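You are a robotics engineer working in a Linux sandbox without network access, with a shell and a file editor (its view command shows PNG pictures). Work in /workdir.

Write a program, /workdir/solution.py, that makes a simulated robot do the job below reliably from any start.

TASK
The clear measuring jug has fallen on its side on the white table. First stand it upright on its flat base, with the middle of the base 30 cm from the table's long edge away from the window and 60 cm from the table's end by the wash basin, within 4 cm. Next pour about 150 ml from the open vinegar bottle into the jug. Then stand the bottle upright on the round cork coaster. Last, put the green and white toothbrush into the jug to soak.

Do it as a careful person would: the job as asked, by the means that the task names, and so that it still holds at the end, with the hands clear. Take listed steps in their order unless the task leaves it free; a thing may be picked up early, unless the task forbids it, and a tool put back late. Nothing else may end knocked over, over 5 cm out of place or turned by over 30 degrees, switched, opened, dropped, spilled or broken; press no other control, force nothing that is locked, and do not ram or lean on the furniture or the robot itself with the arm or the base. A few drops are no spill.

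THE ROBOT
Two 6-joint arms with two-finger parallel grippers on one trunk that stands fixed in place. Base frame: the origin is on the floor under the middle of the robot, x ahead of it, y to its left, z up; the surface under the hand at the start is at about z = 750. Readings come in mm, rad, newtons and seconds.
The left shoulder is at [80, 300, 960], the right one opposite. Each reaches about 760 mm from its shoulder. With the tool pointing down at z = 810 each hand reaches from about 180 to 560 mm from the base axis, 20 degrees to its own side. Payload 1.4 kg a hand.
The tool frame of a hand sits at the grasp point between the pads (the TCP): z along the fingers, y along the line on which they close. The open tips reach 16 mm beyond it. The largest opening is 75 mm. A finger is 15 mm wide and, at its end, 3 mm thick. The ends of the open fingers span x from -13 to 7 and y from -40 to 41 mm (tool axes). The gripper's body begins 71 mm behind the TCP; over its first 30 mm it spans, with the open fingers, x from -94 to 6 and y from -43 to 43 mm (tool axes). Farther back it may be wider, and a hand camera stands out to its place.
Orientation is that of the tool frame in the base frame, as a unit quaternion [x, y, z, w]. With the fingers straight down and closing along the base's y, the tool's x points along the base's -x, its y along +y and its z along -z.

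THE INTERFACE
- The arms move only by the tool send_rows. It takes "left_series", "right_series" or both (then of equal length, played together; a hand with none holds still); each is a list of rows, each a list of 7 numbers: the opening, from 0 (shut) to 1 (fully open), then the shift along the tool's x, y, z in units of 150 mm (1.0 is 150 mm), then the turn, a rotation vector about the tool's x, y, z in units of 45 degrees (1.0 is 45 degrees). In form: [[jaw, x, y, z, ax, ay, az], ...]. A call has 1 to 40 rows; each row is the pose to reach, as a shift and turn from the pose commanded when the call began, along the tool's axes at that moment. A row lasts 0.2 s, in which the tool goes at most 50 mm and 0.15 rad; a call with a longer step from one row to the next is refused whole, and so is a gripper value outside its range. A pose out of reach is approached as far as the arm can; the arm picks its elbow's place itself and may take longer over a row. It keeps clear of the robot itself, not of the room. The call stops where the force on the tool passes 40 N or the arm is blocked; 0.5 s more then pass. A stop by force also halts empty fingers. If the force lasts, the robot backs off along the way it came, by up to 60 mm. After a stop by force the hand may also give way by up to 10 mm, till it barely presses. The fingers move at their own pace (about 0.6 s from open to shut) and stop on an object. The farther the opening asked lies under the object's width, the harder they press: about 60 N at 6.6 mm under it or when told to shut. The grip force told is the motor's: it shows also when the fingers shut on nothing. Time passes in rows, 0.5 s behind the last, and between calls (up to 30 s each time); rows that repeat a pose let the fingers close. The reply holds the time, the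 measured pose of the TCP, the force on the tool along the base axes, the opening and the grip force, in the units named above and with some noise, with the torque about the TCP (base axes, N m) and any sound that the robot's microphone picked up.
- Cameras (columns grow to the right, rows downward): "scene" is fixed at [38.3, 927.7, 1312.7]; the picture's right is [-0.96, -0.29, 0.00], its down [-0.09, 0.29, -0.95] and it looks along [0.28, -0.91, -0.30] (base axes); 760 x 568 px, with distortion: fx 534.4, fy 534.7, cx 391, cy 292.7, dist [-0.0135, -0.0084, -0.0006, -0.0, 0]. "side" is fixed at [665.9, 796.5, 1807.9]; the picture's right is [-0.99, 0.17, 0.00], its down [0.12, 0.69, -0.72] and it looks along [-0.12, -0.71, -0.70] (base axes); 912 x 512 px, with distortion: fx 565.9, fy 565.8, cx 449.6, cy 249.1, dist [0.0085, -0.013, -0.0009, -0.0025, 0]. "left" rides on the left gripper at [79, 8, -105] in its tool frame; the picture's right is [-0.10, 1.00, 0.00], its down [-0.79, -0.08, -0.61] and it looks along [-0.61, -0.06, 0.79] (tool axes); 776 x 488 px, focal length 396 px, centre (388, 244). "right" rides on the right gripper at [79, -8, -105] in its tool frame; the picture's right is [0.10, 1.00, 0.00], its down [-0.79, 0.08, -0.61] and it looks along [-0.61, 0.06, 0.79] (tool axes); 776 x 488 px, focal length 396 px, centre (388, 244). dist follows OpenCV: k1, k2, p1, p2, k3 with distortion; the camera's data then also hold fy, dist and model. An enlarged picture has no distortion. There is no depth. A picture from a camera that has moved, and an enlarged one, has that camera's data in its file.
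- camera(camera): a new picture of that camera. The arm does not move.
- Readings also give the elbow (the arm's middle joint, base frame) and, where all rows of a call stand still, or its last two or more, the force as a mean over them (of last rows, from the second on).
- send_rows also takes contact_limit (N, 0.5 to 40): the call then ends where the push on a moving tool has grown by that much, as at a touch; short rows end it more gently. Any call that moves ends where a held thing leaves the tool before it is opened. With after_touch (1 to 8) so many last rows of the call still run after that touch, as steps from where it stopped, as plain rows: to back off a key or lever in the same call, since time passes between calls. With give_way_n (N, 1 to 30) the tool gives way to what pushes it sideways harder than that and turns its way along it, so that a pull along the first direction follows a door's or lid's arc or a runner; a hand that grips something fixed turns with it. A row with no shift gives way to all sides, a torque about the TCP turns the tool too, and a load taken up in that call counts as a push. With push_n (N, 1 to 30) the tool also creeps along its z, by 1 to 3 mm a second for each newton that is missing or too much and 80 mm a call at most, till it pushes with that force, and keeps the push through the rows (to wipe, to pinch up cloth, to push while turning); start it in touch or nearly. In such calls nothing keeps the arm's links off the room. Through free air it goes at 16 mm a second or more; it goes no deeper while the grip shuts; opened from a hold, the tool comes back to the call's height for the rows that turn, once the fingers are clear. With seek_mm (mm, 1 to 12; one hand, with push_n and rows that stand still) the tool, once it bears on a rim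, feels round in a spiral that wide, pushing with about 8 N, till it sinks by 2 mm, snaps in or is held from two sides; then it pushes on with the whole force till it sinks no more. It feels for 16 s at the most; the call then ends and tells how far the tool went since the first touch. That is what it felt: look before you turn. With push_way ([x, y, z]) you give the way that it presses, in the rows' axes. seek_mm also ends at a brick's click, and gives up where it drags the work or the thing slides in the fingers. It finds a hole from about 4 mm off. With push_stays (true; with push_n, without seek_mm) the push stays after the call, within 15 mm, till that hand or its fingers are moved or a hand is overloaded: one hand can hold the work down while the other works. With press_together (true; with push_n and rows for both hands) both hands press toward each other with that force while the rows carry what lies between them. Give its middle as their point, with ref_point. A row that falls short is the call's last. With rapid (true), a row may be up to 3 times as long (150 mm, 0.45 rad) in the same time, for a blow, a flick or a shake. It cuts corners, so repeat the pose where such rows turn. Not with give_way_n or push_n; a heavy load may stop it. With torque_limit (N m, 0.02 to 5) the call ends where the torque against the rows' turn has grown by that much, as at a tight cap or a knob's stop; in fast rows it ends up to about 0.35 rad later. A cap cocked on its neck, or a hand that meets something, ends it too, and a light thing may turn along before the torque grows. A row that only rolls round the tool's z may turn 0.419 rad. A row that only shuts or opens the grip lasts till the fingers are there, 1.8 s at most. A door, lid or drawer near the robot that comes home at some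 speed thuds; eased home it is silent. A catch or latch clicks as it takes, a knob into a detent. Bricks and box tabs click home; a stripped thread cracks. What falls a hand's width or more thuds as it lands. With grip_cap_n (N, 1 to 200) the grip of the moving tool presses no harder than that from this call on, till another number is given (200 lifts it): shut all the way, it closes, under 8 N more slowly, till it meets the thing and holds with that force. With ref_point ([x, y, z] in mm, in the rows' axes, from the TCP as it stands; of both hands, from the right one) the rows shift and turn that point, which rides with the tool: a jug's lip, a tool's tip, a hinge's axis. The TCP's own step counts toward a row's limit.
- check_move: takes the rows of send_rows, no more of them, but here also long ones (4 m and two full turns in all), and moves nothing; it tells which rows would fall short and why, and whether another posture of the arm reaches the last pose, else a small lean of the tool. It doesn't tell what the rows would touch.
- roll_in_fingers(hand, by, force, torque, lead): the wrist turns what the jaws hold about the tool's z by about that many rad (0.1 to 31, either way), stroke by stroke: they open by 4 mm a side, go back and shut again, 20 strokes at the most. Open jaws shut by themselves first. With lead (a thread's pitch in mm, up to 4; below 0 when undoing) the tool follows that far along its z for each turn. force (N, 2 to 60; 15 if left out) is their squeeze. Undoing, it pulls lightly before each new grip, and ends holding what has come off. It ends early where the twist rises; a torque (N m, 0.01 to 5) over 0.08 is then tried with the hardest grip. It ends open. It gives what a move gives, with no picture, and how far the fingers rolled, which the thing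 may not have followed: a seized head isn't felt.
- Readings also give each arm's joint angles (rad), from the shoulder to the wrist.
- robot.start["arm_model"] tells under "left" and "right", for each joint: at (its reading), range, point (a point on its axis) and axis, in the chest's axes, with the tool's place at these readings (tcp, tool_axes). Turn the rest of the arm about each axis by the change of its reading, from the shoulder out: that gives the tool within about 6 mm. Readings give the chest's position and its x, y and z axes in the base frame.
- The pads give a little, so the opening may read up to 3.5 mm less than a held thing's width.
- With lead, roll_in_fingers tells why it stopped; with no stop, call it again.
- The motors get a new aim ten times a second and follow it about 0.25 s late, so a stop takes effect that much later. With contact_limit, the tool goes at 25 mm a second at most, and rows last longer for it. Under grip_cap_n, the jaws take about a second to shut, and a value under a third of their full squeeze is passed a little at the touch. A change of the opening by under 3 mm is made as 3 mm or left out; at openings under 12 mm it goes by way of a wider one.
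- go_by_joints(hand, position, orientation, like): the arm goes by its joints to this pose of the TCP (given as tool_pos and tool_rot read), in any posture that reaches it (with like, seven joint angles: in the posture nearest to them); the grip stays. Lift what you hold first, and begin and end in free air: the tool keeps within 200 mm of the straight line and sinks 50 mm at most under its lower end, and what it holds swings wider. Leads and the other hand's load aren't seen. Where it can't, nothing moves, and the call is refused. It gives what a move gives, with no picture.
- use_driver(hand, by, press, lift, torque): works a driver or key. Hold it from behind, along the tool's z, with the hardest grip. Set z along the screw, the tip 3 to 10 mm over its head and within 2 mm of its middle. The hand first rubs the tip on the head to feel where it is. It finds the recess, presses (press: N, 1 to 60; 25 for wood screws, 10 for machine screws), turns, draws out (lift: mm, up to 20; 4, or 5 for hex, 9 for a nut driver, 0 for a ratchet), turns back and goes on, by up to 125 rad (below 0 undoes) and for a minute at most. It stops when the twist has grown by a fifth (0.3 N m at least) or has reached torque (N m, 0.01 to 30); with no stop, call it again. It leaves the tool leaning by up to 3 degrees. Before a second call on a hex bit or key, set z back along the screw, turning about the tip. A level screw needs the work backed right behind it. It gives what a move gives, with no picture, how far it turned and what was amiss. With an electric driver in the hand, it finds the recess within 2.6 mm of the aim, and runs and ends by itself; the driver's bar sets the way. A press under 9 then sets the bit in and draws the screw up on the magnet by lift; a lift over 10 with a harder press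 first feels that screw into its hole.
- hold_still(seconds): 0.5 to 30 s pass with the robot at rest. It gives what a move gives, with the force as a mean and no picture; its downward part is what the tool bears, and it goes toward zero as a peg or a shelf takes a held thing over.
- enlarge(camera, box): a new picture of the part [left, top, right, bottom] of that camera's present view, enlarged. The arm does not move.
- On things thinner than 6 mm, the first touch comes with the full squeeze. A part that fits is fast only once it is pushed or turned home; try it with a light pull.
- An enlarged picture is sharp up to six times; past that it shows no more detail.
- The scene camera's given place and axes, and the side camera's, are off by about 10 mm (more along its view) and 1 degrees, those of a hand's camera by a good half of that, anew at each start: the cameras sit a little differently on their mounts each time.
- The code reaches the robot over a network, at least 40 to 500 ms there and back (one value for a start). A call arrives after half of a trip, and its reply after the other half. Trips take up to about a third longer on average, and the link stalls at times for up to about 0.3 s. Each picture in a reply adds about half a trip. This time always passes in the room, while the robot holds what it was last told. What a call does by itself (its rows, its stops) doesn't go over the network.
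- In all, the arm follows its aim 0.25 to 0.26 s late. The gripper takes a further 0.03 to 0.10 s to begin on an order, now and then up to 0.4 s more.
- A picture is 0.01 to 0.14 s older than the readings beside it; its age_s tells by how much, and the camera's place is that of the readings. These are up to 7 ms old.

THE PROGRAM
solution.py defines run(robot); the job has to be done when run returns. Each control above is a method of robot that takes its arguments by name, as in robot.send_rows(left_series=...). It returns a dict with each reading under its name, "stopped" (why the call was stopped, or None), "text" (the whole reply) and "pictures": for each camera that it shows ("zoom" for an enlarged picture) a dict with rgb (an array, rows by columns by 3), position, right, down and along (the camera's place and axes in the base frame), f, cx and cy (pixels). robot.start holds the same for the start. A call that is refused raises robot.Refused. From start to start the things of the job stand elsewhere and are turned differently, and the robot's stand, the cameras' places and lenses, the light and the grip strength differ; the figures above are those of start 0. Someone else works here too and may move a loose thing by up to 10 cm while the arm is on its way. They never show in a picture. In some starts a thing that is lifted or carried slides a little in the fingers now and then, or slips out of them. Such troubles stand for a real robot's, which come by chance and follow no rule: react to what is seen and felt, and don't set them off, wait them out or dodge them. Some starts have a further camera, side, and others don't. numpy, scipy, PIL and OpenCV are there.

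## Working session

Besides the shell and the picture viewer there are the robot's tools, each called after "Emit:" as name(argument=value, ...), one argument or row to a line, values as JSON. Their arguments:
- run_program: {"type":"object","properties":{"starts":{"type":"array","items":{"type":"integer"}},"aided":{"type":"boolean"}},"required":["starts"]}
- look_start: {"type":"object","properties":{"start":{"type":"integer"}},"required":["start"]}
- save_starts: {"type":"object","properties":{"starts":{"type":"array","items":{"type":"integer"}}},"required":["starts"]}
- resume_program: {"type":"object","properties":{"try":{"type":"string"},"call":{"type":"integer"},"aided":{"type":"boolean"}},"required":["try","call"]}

Start 0 reads:
time_s: 0.0
left_tool_pos: [397.5, 298.7, 885.3]
left_tool_rot: [0.004, 1.0, -0.003, 0.001]
left_contact_force: [-0.3, 0.2, -0.6]
left_moment: [-0.01, -0.01, 0.01]
left_width: 75.0
left_grasp_force: 0.1
left_joint angles: [0.002, 0.466, 0.0, 1.627, 1.047, 1.566, -0.005]
left_elbow: [199.0, 300.2, 1196.0]
right_tool_pos: [305.5, -298.2, 884.1]
right_tool_rot: [0.001, 1.0, 0.004, -0.001]
right_contact_force: [0.4, -0.6, -0.3]
right_moment: [0.01, -0.01, 0.03]
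right_width: 75.0
right_grasp_force: 0.1
right_joint angles: [0.002, 0.141, 0.0, 2.065, 0.935, 1.564, 0.003]
right_elbow: [116.9, -300.1, 1221.1]
chest position: [-0.0, 0.1, 960.0]
chest axes: [[1.0, 0.0, 0.0], [0.0, 1.0, 0.0], [0.0, 0.0, 1.0]]
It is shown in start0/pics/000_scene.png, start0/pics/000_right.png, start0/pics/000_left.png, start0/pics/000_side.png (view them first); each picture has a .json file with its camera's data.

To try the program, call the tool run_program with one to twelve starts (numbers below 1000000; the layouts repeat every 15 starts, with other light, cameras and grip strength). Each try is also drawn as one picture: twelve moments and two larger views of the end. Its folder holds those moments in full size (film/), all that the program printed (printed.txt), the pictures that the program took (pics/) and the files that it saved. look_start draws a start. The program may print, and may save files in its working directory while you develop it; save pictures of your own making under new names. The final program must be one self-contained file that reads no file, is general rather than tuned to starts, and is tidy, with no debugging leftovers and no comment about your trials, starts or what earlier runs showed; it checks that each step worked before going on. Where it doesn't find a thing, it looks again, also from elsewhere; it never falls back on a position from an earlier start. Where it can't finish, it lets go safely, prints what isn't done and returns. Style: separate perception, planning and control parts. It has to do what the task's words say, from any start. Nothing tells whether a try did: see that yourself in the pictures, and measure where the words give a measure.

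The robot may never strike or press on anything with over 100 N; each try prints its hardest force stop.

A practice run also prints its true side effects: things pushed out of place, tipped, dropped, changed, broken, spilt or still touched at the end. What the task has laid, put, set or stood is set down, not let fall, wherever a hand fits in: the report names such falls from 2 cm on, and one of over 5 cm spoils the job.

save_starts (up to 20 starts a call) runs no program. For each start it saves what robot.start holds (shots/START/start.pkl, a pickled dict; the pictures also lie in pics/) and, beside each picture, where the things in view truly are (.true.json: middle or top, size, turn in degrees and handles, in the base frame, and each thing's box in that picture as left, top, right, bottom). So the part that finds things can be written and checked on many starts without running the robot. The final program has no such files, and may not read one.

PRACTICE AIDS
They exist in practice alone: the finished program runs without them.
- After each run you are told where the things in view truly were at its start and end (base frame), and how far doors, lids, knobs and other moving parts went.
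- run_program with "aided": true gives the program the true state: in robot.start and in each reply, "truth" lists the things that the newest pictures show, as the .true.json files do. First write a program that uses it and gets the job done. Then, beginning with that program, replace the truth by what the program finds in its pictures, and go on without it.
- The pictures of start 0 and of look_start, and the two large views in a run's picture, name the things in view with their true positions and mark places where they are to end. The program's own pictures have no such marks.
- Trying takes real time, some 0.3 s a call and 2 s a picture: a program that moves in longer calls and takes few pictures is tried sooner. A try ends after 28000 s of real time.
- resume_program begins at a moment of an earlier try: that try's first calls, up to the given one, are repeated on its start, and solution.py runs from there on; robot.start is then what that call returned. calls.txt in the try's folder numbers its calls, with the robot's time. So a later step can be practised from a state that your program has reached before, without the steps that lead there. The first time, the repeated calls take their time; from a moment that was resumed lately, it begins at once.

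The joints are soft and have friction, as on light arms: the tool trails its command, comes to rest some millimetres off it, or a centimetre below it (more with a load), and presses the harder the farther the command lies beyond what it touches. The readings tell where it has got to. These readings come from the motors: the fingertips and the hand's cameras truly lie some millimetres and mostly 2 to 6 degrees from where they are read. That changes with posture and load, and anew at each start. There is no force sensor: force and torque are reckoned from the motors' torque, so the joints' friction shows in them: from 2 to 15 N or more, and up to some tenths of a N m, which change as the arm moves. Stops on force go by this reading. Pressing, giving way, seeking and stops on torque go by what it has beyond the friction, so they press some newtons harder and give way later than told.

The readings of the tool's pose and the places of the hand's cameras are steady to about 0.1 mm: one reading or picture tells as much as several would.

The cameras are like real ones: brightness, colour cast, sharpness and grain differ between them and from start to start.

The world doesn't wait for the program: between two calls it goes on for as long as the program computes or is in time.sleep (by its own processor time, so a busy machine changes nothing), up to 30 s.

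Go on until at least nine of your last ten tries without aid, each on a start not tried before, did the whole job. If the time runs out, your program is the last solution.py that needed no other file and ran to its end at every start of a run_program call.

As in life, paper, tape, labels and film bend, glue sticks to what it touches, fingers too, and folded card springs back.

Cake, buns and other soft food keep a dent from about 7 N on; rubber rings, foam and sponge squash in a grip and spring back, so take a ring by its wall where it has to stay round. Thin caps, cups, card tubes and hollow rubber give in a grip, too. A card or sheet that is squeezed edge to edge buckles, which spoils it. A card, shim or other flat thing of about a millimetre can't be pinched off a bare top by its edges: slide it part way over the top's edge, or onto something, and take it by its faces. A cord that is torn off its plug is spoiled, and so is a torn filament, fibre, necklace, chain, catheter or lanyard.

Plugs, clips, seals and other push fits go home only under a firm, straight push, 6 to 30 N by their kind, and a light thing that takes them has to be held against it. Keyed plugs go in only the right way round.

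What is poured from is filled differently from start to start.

```bash
cd /workdir; ls -laR . | head -50; for f in start0/pics/*.json; do echo $f; cat $f; echo; done; nproc; free -g; python3 -c "import cv2, scipy, numpy; print(cv2.__version__, scipy.__version__, numpy.__version__)"; pip list 2>/dev/null | head -80
```

```text
.:
total 16
drwxr-xr-x  4 agent agent 4096 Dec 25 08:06 .
drwxr-xr-x 22 root  root  4096 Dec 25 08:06 ..
drwxr-xr-x  2 agent agent 4096 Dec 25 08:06 pics
drwxr-xr-x  3 agent agent 4096 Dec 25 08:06 start0

./pics:
total 8
drwxr-xr-x 2 agent agent 4096 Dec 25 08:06 .
drwxr-xr-x 4 agent agent 4096 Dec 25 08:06 ..

./start0:
total 12
drwxr-xr-x 3 agent agent 4096 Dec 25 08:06 .
drwxr-xr-x 4 agent agent 4096 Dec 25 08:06 ..
drwxr-xr-x 2 agent agent 4096 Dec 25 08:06 pics

./start0/pics:
total 2128
drwxr-xr-x 2 agent agent   4096 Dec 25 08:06 .
drwxr-xr-x 3 agent agent   4096 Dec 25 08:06 ..
-rw-r--r-- 1 agent agent    196 Jan  1  1970 000_left.json
-rw-r--r-- 1 agent agent 440597 Jan  1  1970 000_left.png
-rw-r--r-- 1 agent agent    195 Jan  1  1970 000_right.json
-rw-r--r-- 1 agent agent 539236 Jan  1  1970 000_right.png
-rw-r--r-- 1 agent agent    271 Jan  1  1970 000_scene.json
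-rw-r--r-- 1 agent agent 651705 Jan  1  1970 000_scene.png
-rw-r--r-- 1 agent agent    275 Jan  1  1970 000_side.json
-rw-r--r-- 1 agent agent 513050 Jan  1  1970 000_side.png
start0/pics/000_left.json
{"position": [318.5, 307.7, 989.5], "right": [0.1044, 0.9946, -0.0053], "down": [0.7845, -0.0791, 0.615], "along": [0.6112, -0.0684, -0.7885], "f": 396.4, "cx": 388.0, "cy": 244.0, "age_s": 0.109}
start0/pics/000_right.json
{"position": [226.0, -306.3, 987.9], "right": [-0.0969, 0.9953, 0.0058], "down": [0.7872, 0.0731, 0.6123], "along": [0.609, 0.0639, -0.7905], "f": 396.4, "cx": 388.0, "cy": 244.0, "age_s": 0.105}
start0/pics/000_scene.json
{"position": [38.3, 927.7, 1312.7], "right": [-0.9569, -0.2905, 0.0], "down": [-0.087, 0.2864, -0.9541], "along": [0.2772, -0.913, -0.2994], "f": 534.4, "cx": 391.0, "cy": 292.7, "fy": 534.7, "dist": [-0.0135, -0.0084, -0.0006, -0.0, 0], "model": "radial", "age_s": 0.11}
start0/pics/000_side.json
{"position": [665.9, 796.5, 1807.9], "right": [-0.9861, 0.1661, 0.0], "down": [0.1156, 0.6866, -0.7178], "along": [-0.1192, -0.7078, -0.6963], "f": 565.9, "cx": 449.6, "cy": 249.1, "fy": 565.8, "dist": [0.0085, -0.013, -0.0009, -0.0025, 0], "model": "radial", "age_s": 0.102}
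2
               total        used        free      shared  buff/cache   available
Mem:               3           0           3           0           0           3
Swap:              0           0           0
4.12.0 1.16.1 2.3.5
```

View /workdir/start0/pics/000_scene.png

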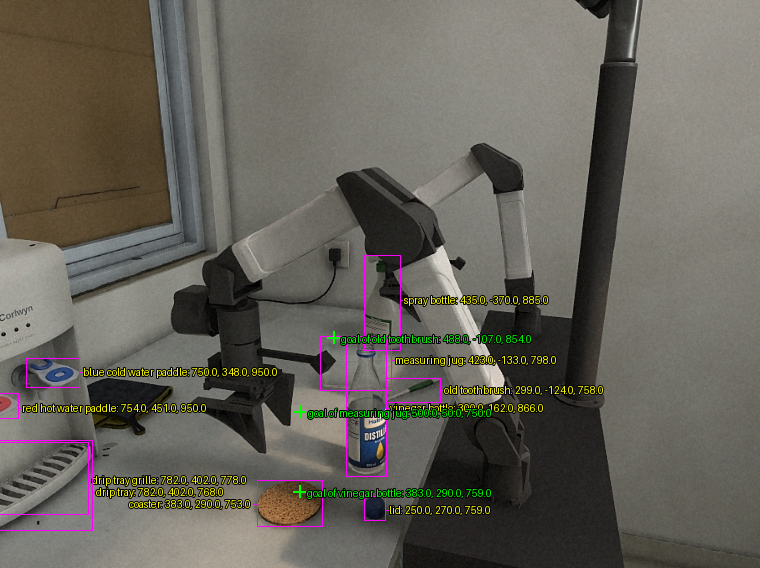

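View /workdir/start0/pics/000_side.png

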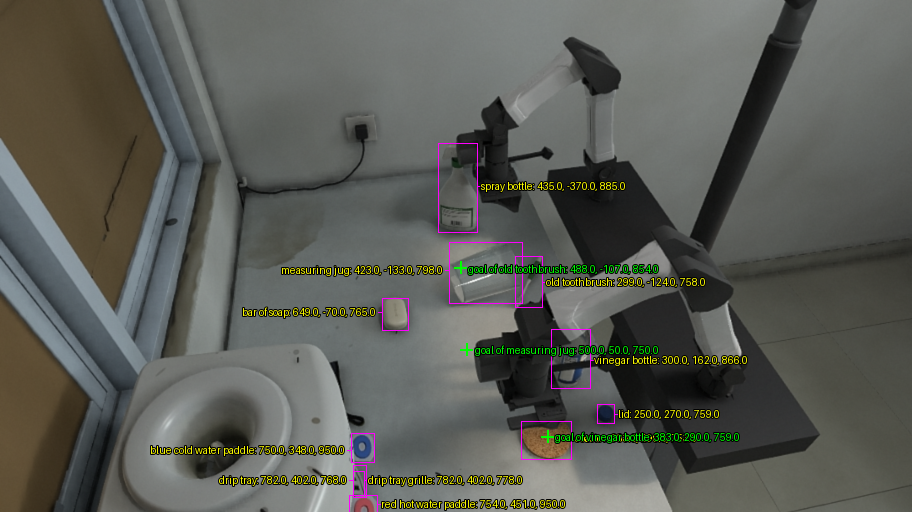

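View /workdir/start0/pics/000_left.png

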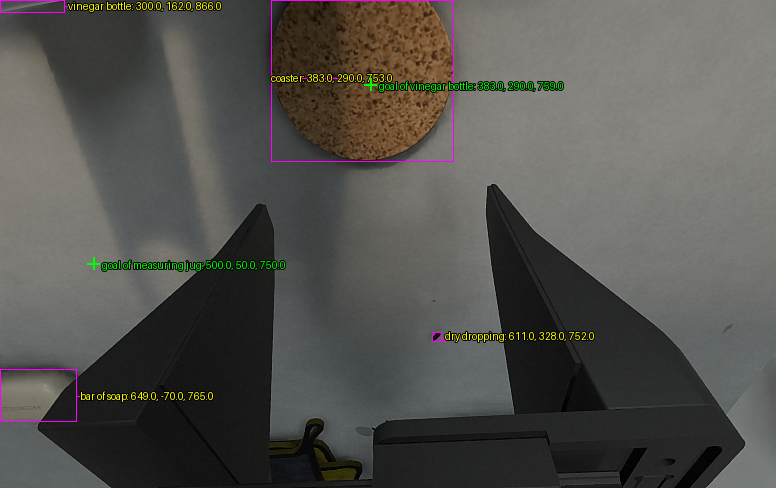

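View /workdir/start0/pics/000_right.png

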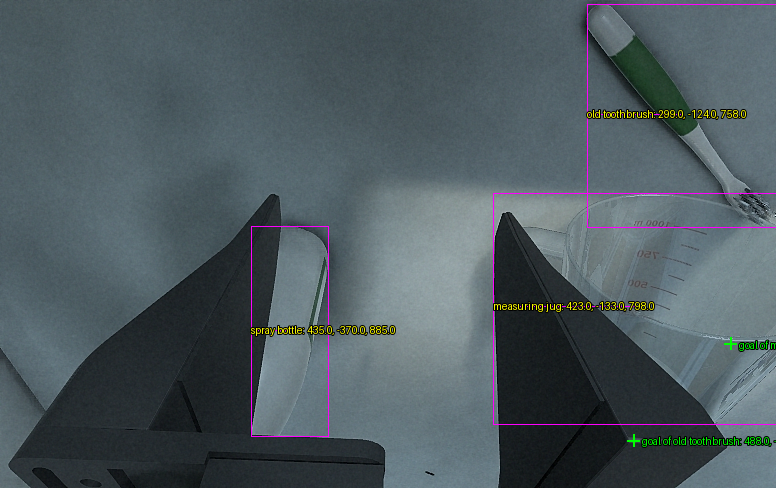

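Emit:
save_starts(
  starts=[0,1,2,3,4,5,6,7,8,9,10,11,12,13,14,15,16,17,18,19],
)

```text
shots/0: start.pkl, pics/000_scene.true.json, pics/000_right.true.json, pics/000_left.true.json, pics/000_side.true.json
shots/1: start.pkl, pics/000_scene.true.json, pics/000_right.true.json, pics/000_left.true.json, pics/000_side.true.json
shots/2: start.pkl, pics/000_scene.true.json, pics/000_right.true.json, pics/000_left.true.json, pics/000_side.true.json
shots/3: start.pkl, pics/000_scene.true.json, pics/000_right.true.json, pics/000_left.true.json, pics/000_side.true.json
shots/4: start.pkl, pics/000_scene.true.json, pics/000_right.true.json, pics/000_left.true.json, pics/000_side.true.json
shots/5: start.pkl, pics/000_scene.true.json, pics/000_right.true.json, pics/000_left.true.json, pics/000_side.true.json
shots/6: start.pkl, pics/000_scene.true.json, pics/000_right.true.json, pics/000_left.true.json, pics/000_side.true.json
shots/7: start.pkl, pics/000_scene.true.json, pics/000_right.true.json, pics/000_left.true.json, pics/000_side.true.json
shots/8: start.pkl, pics/000_scene.true.json, pics/000_right.true.json, pics/000_left.true.json, pics/000_side.true.json
shots/9: start.pkl, pics/000_scene.true.json, pics/000_right.true.json, pics/000_left.true.json, pics/000_side.true.json
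shots/10: start.pkl, pics/000_scene.true.json, pics/000_right.true.json, pics/000_left.true.json, pics/000_side.true.json
shots/11: start.pkl, pics/000_scene.true.json, pics/000_right.true.json, pics/000_left.true.json, pics/000_side.true.json
shots/12: start.pkl, pics/000_scene.true.json, pics/000_right.true.json, pics/000_left.true.json, pics/000_side.true.json
shots/13: start.pkl, pics/000_scene.true.json, pics/000_right.true.json, pics/000_left.true.json, pics/000_side.true.json
shots/14: start.pkl, pics/000_scene.true.json, pics/000_right.true.json, pics/000_left.true.json, pics/000_side.true.json
shots/15: start.pkl, pics/000_scene.true.json, pics/000_right.true.json, pics/000_left.true.json, pics/000_side.true.json
shots/16: start.pkl, pics/000_scene.true.json, pics/000_right.true.json, pics/000_left.true.json, pics/000_side.true.json
shots/17: start.pkl, pics/000_scene.true.json, pics/000_right.true.json, pics/000_left.true.json, pics/000_side.true.json
shots/18: start.pkl, pics/000_scene.true.json, pics/000_right.true.json, pics/000_left.true.json, pics/000_side.true.json
shots/19: start.pkl, pics/000_scene.true.json, pics/000_right.true.json, pics/000_left.true.json, pics/000_side.true.json
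```

```bash
cd /workdir; ls shots/0 shots/0/pics shots/1/pics; for c in scene side left right; do echo $c; cat shots/0/pics/000_$c.true.json; echo; done; python3 - <<'E'
import pickle
d=pickle.load(open('shots/0/start.pkl','rb'))
for k,v in d.items():
    if k=='pictures':
        for c,p in v.items(): print(c,{a:(b if a!='rgb' else b.shape) for a,b in p.items()})
    else: print(k,':',v)
E
```

```text
shots/0:
pics
start.pkl

shots/0/pics:
000_left.json
000_left.png
000_left.true.json
000_right.json
000_right.png
000_right.true.json
000_scene.json
000_scene.png
000_scene.true.json
000_side.json
000_side.png
000_side.true.json

shots/1/pics:
000_left.json
000_left.png
000_left.true.json
000_right.json
000_right.png
000_right.true.json
000_scene.json
000_scene.png
000_scene.true.json
000_side.json
000_side.png
000_side.true.json
scene
{"time_s": 0.0, "things": [{"name": "measuring jug", "centre": [423.0, -133.0, 798.0], "size": [173.0, 120.0, 145.0], "yaw": -81.0, "tilt": 86, "foot_top_z": [701.0, 896.0], "handles": [[428.0, -206.0, 763.0]], "box": [320, 336, 391, 390]}, {"name": "white table", "top": [720.0, -90.0, 750.0], "size": [600.0, 520.0], "yaw": -90.0}, {"name": "vinegar bottle", "centre": [300.0, 162.0, 866.0], "size": [66.0, 66.0, 233.0], "yaw": -118.0, "tilt": 0, "foot_top_z": [750.0, 983.0], "box": [346, 340, 386, 476]}, {"name": "coaster", "centre": [383.0, 290.0, 753.0], "size": [100.0, 100.0, 6.0], "yaw": -91.0, "tilt": 0, "foot_top_z": [750.0, 756.0], "box": [257, 480, 322, 526]}, {"name": "old toothbrush", "centre": [299.0, -124.0, 758.0], "size": [190.0, 15.0, 17.0], "yaw": 55.0, "tilt": 0, "foot_top_z": [750.0, 767.0], "handles": [[277.0, -155.0, 754.0]], "box": [386, 378, 440, 402]}, {"name": "spray bottle", "centre": [435.0, -370.0, 885.0], "size":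 [111.0, 58.0, 270.0], "yaw": -20.0, "tilt": 0, "foot_top_z": [750.0, 1020.0], "box": [364, 255, 400, 350]}, {"name": "lid", "centre": [250.0, 270.0, 759.0], "size": [32.0, 32.0, 18.0], "yaw": -90.0, "tilt": 0, "foot_top_z": [750.0, 768.0], "box": [364, 496, 385, 520]}, {"name": "dry dropping", "centre": [611.0, 328.0, 752.0], "size": [12.0, 4.0, 3.0], "yaw": -35.0, "tilt": 0, "foot_top_z": [750.0, 753.0]}, {"name": "blue cold water paddle", "centre": [750.0, 348.0, 950.0], "handles": [[733.0, 348.0, 948.0]], "moves": "turns", "axis": [-0.04, -1.0, 0.0], "pivot": [780.0, 347.0, 958.0], "now": -0.0, "shut_open": [0.0, 20.0], "box": [26, 358, 79, 387]}, {"name": "red hot water paddle", "centre": [754.0, 451.0, 950.0], "handles": [[737.0, 451.0, 948.0]], "moves": "turns", "axis": [-0.04, -1.0, 0.0], "pivot": [784.0, 449.0, 958.0], "now": -0.0, "shut_open": [0.0, 20.0], "box": [-5, 393, 18, 418]}, {"name": "drip tray grille", "centre": [782.0, 402.0, 778.0], "size": [217.0, 64.0, 4.0], "yaw": -92.0, "tilt": 0, "foot_top_z": [776.0, 779.0], "box": [-4, 442, 88, 514]}, {"name": "drip tray", "centre": [782.0, 402.0, 768.0], "size": [227.0, 74.0, 23.0], "yaw": -92.0, "tilt": 0, "foot_top_z": [757.0, 780.0], "box": [-4, 440, 92, 530]}, {"name": "bar of soap", "centre": [649.0, -70.0, 765.0], "size": [87.0, 57.0, 30.0], "yaw": -90.0, "tilt": 11, "foot_top_z": [745.0, 785.0]}]}
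side
{"time_s": 0.0, "things": [{"name": "measuring jug", "centre": [423.0, -133.0, 798.0], "size": [173.0, 120.0, 145.0], "yaw": -81.0, "tilt": 86, "foot_top_z": [701.0, 896.0], "handles": [[428.0, -206.0, 763.0]], "box": [449, 242, 522, 303]}, {"name": "white table", "top": [720.0, -90.0, 750.0], "size": [600.0, 520.0], "yaw": -90.0}, {"name": "vinegar bottle", "centre": [300.0, 162.0, 866.0], "size": [66.0, 66.0, 233.0], "yaw": -118.0, "tilt": 0, "foot_top_z": [750.0, 983.0], "box": [551, 329, 590, 388]}, {"name": "coaster", "centre": [383.0, 290.0, 753.0], "size": [100.0, 100.0, 6.0], "yaw": -91.0, "tilt": 0, "foot_top_z": [750.0, 756.0], "box": [521, 421, 571, 459]}, {"name": "old toothbrush", "centre": [299.0, -124.0, 758.0], "size": [190.0, 15.0, 17.0], "yaw": 55.0, "tilt": 0, "foot_top_z": [750.0, 767.0], "handles": [[277.0, -155.0, 754.0]], "box": [515, 256, 542, 307]}, {"name": "spray bottle", "centre": [435.0, -370.0, 885.0], "size": [111.0, 58.0, 270.0], "yaw": -20.0, "tilt": 0, "foot_top_z": [750.0, 1020.0], "box": [438, 143, 477, 232]}, {"name": "lid", "centre": [250.0, 270.0, 759.0], "size": [32.0, 32.0, 18.0], "yaw": -90.0, "tilt": 0, "foot_top_z": [750.0, 768.0], "box": [597, 404, 614, 423]}, {"name": "dry dropping", "centre": [611.0, 328.0, 752.0], "size": [12.0, 4.0, 3.0], "yaw": -35.0, "tilt": 0, "foot_top_z": [750.0, 753.0]}, {"name": "blue cold water paddle", "centre": [750.0, 348.0, 950.0], "handles": [[733.0, 348.0, 948.0]], "moves": "turns", "axis": [-0.04, -1.0, 0.0], "pivot": [780.0, 347.0, 958.0], "now": -0.0, "shut_open": [0.0, 20.0], "box": [351, 433, 374, 462]}, {"name": "red hot water paddle", "centre": [754.0, 451.0, 950.0], "handles": [[737.0, 451.0, 948.0]], "moves": "turns", "axis": [-0.04, -1.0, 0.0], "pivot": [784.0, 449.0, 958.0], "now":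 -0.0, "shut_open": [0.0, 20.0], "box": [349, 495, 377, 517]}, {"name": "drip tray grille", "centre": [782.0, 402.0, 778.0], "size": [217.0, 64.0, 4.0], "yaw": -92.0, "tilt": 0, "foot_top_z": [776.0, 779.0], "box": [353, 471, 364, 495]}, {"name": "drip tray", "centre": [782.0, 402.0, 768.0], "size": [227.0, 74.0, 23.0], "yaw": -92.0, "tilt": 0, "foot_top_z": [757.0, 780.0], "box": [353, 465, 366, 497]}, {"name": "bar of soap", "centre": [649.0, -70.0, 765.0], "size": [87.0, 57.0, 30.0], "yaw": -90.0, "tilt": 11, "foot_top_z": [745.0, 785.0], "box": [382, 298, 408, 330]}]}
left
{"time_s": 0.0, "things": [{"name": "measuring jug", "centre": [423.0, -133.0, 798.0], "size": [173.0, 120.0, 145.0], "yaw": -81.0, "tilt": 86, "foot_top_z": [701.0, 896.0], "handles": [[428.0, -206.0, 763.0]]}, {"name": "white table", "top": [720.0, -90.0, 750.0], "size": [600.0, 520.0], "yaw": -90.0}, {"name": "vinegar bottle", "centre": [300.0, 162.0, 866.0], "size": [66.0, 66.0, 233.0], "yaw": -118.0, "tilt": 0, "foot_top_z": [750.0, 983.0], "box": [0, 0, 64, 12]}, {"name": "coaster", "centre": [383.0, 290.0, 753.0], "size": [100.0, 100.0, 6.0], "yaw": -91.0, "tilt": 0, "foot_top_z": [750.0, 756.0], "box": [271, 0, 453, 161]}, {"name": "old toothbrush", "centre": [299.0, -124.0, 758.0], "size": [190.0, 15.0, 17.0], "yaw": 55.0, "tilt": 0, "foot_top_z": [750.0, 767.0], "handles": [[277.0, -155.0, 754.0]]}, {"name": "spray bottle", "centre": [435.0, -370.0, 885.0], "size": [111.0, 58.0, 270.0], "yaw": -20.0, "tilt": 0, "foot_top_z": [750.0, 1020.0]}, {"name": "lid", "centre": [250.0, 270.0, 759.0], "size": [32.0, 32.0, 18.0], "yaw": -90.0, "tilt": 0, "foot_top_z": [750.0, 768.0]}, {"name": "dry dropping", "centre": [611.0, 328.0, 752.0], "size": [12.0, 4.0, 3.0], "yaw": -35.0, "tilt": 0, "foot_top_z":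 [750.0, 753.0], "box": [432, 332, 441, 341]}, {"name": "blue cold water paddle", "centre": [750.0, 348.0, 950.0], "handles": [[733.0, 348.0, 948.0]], "moves": "turns", "axis": [-0.04, -1.0, 0.0], "pivot": [780.0, 347.0, 958.0], "now": -0.0, "shut_open": [0.0, 20.0]}, {"name": "red hot water paddle", "centre": [754.0, 451.0, 950.0], "handles": [[737.0, 451.0, 948.0]], "moves": "turns", "axis": [-0.04, -1.0, 0.0], "pivot": [784.0, 449.0, 958.0], "now": -0.0, "shut_open": [0.0, 20.0]}, {"name": "drip tray grille", "centre": [782.0, 402.0, 778.0], "size": [217.0, 64.0, 4.0], "yaw": -92.0, "tilt": 0, "foot_top_z": [776.0, 779.0]}, {"name": "drip tray", "centre": [782.0, 402.0, 768.0], "size": [227.0, 74.0, 23.0], "yaw": -92.0, "tilt": 0, "foot_top_z": [757.0, 780.0]}, {"name": "bar of soap", "centre": [649.0, -70.0, 765.0], "size": [87.0, 57.0, 30.0], "yaw": -90.0, "tilt": 11, "foot_top_z": [745.0, 785.0], "box": [0, 369, 76, 421]}]}
right
{"time_s": 0.0, "things": [{"name": "measuring jug", "centre": [423.0, -133.0, 798.0], "size": [173.0, 120.0, 145.0], "yaw": -81.0, "tilt": 86, "foot_top_z": [701.0, 896.0], "handles": [[428.0, -206.0, 763.0]], "box": [493, 193, 776, 424]}, {"name": "white table", "top": [720.0, -90.0, 750.0], "size": [600.0, 520.0], "yaw": -90.0}, {"name": "vinegar bottle", "centre": [300.0, 162.0, 866.0], "size": [66.0, 66.0, 233.0], "yaw": -118.0, "tilt": 0, "foot_top_z": [750.0, 983.0]}, {"name": "coaster", "centre": [383.0, 290.0, 753.0], "size": [100.0, 100.0, 6.0], "yaw": -91.0, "tilt": 0, "foot_top_z": [750.0, 756.0]}, {"name": "old toothbrush", "centre": [299.0, -124.0, 758.0], "size": [190.0, 15.0, 17.0], "yaw": 55.0, "tilt": 0, "foot_top_z": [750.0, 767.0], "handles": [[277.0, -155.0, 754.0]], "box": [587, 4, 776, 227]}, {"name": "spray bottle",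 "centre": [435.0, -370.0, 885.0], "size": [111.0, 58.0, 270.0], "yaw": -20.0, "tilt": 0, "foot_top_z": [750.0, 1020.0], "box": [251, 226, 328, 436]}, {"name": "lid", "centre": [250.0, 270.0, 759.0], "size": [32.0, 32.0, 18.0], "yaw": -90.0, "tilt": 0, "foot_top_z": [750.0, 768.0]}, {"name": "dry dropping", "centre": [611.0, 328.0, 752.0], "size": [12.0, 4.0, 3.0], "yaw": -35.0, "tilt": 0, "foot_top_z": [750.0, 753.0]}, {"name": "blue cold water paddle", "centre": [750.0, 348.0, 950.0], "handles": [[733.0, 348.0, 948.0]], "moves": "turns", "axis": [-0.04, -1.0, 0.0], "pivot": [780.0, 347.0, 958.0], "now": -0.0, "shut_open": [0.0, 20.0]}, {"name": "red hot water paddle", "centre": [754.0, 451.0, 950.0], "handles": [[737.0, 451.0, 948.0]], "moves": "turns", "axis": [-0.04, -1.0, 0.0], "pivot": [784.0, 449.0, 958.0], "now": -0.0, "shut_open": [0.0, 20.0]}, {"name": "drip tray grille", "centre": [782.0, 402.0, 778.0], "size": [217.0, 64.0, 4.0], "yaw": -92.0, "tilt": 0, "foot_top_z": [776.0, 779.0]}, {"name": "drip tray", "centre": [782.0, 402.0, 768.0], "size": [227.0, 74.0, 23.0], "yaw": -92.0, "tilt": 0, "foot_top_z": [757.0, 780.0]}, {"name": "bar of soap", "centre": [649.0, -70.0, 765.0], "size": [87.0, 57.0, 30.0], "yaw": -90.0, "tilt": 11, "foot_top_z": [745.0, 785.0]}]}
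stopped : None
text : time_s: 0.0
left_tool_pos: [397.5, 298.7, 885.3]
left_tool_rot: [0.004, 1.0, -0.003, 0.001]
left_contact_force: [-0.3, 0.2, -0.6]
left_moment: [-0.01, -0.01, 0.01]
left_width: 75.0
left_grasp_force: 0.1
left_joint angles: [0.002, 0.466, 0.0, 1.627, 1.047, 1.566, -0.005]
left_elbow: [199.0, 300.2, 1196.0]
right_tool_pos: [305.5, -298.2, 884.1]
right_tool_rot: [0.001, 1.0, 0.004, -0.001]
right_contact_force: [0.4, -0.6, -0.3]
right_moment: [0.01, -0.01, 0.03]
right_width: 75.0
right_grasp_force: 0.1
right_joint angles: [0.002, 0.141, 0.0, 2.065, 0.935, 1.564, 0.003]
right_elbow: [116.9, -300.1, 1221.1]
chest position: [-0.0, 0.1, 960.0]
chest axes: [[1.0, 0.0, 0.0], [0.0, 1.0, 0.0], [0.0, 0.0, 1.0]]
time_s : 0.0
left_tool_pos : [397.5, 298.7, 885.3]
left_tool_rot : [0.004, 1.0, -0.003, 0.001]
left_contact_force : [-0.3, 0.2, -0.6]
left_moment : [-0.01, -0.01, 0.01]
left_width : 75.0
left_grasp_force : 0.1
left_joint angles : [0.002, 0.466, 0.0, 1.627, 1.047, 1.566, -0.005]
left_elbow : [199.0, 300.2, 1196.0]
right_tool_pos : [305.5, -298.2, 884.1]
right_tool_rot : [0.001, 1.0, 0.004, -0.001]
right_contact_force : [0.4, -0.6, -0.3]
right_moment : [0.01, -0.01, 0.03]
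right_width : 75.0
right_grasp_force : 0.1
right_joint angles : [0.002, 0.141, 0.0, 2.065, 0.935, 1.564, 0.003]
right_elbow : [116.9, -300.1, 1221.1]
chest position : [-0.0, 0.1, 960.0]
chest axes : [[1.0, 0.0, 0.0], [0.0, 1.0, 0.0], [0.0, 0.0, 1.0]]
scene {'position': array([  38.3,  927.7, 1312.7]), 'right': array([-0.9569, -0.2905,  0.    ]), 'down': array([-0.087 ,  0.2864, -0.9541]), 'along': array([ 0.2772, -0.913 , -0.2994]), 'f': 534.4, 'cx': 391.0, 'cy': 292.7, 'fy': 534.7, 'dist': array([-0.0135, -0.0084, -0.0006, -0.    ,  0.    ]), 'model': 'radial', 'age_s': 0.11, 'rgb': (568, 760, 3)}
right {'position': array([ 226. , -306.3,  987.9]), 'right': array([-0.0969,  0.9953,  0.0058]), 'down': array([0.7872, 0.0731, 0.6123]), 'along': array([ 0.609 ,  0.0639, -0.7905]), 'f': 396.4, 'cx': 388.0, 'cy': 244.0, 'age_s': 0.105, 'rgb': (488, 776, 3)}
left {'position': array([318.5, 307.7, 989.5]), 'right': array([ 0.1044,  0.9946, -0.0053]), 'down': array([ 0.7845, -0.0791,  0.615 ]), 'along': array([ 0.6112, -0.0684, -0.7885]), 'f': 396.4, 'cx': 388.0, 'cy': 244.0, 'age_s': 0.109, 'rgb': (488, 776, 3)}
side {'position': array([ 665.9,  796.5, 1807.9]), 'right': array([-0.9861,  0.1661,  0.    ]), 'down': array([ 0.1156,  0.6866, -0.7178]), 'along': array([-0.1192, -0.7078, -0.6963]), 'f': 565.9, 'cx': 449.6, 'cy': 249.1, 'fy': 565.8, 'dist': array([ 0.0085, -0.013 , -0.0009, -0.0025,  0.    ]), 'model': 'radial', 'age_s': 0.102, 'rgb': (512, 912, 3)}
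arm_model : {'left': {'at': [0.00175, 0.46635, 0.0, 1.62595, 1.04702, 1.56521, -0.00593], 'range': [[-2.58309, 3.01942], [-1.53589, 2.05949], [0.0, 0.0], [0.03491, 3.05433], [-1.53589, 1.53589], [0.03491, 3.10669], [-2.05949, 2.05949]], 'point': [[60.0, 300.0, -40.9], [80.0, 299.9, 0.0], [80.0, 299.9, 0.0], [198.7, 299.7, 235.8], [441.0, 299.3, 165.7], [480.7, 299.3, 91.8], [441.3, 299.2, 56.5]], 'axis': [[0.0, 0.0, -1.0], [0.0017, 1.0, 0.0], [0.0, 0.0, 0.0], [0.0017, 1.0, 0.0], [0.0017, 1.0, 0.0], [1.0, -0.0017, 0.0021], [-0.0021, 0.0055, 1.0]], 'slides': [False, False, False, False, False, False, False], 'tcp': [397.5, 298.8, -74.6], 'tool_axes': [[-1.0, 0.0076, -0.0021], [0.0076, 1.0, -0.0055], [0.0021, -0.0055, -1.0]]}, 'right': {'at': [0.00209, 0.14102, 0.0, 2.06542, 0.93619, 1.56451, 0.00314], 'range': [[-2.58309, 3.01942], [-1.53589, 2.05949], [0.0, 0.0], [0.03491, 3.05433], [-1.53589, 1.53589], [0.03491, 3.10669], [-2.05949, 2.05949]], 'point': [[60.0, -300.0, -40.9], [80.0, -299.9, 0.0], [80.0, -299.9, 0.0], [117.1, -299.9, 261.4], [349.9, -299.4, 164.2], [389.3, -299.3, 90.2], [349.7, -299.2, 54.9]], 'axis': [[0.0, 0.0, 1.0], [-0.0021, 1.0, 0.0], [0.0, 0.0, 0.0], [-0.0021, 1.0, 0.0], [-0.0021, 1.0, 0.0], [-1.0, -0.0021, 0.0011], [-0.0011, 0.0063, -1.0]], 'slides': [False, False, False, False, False, False, False], 'tcp': [305.6, -298.3, -76.0], 'tool_axes': [[-1.0, 0.001, 0.0011], [0.001, 1.0, 0.0063], [-0.0011, 0.0063, -1.0]]}}
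```

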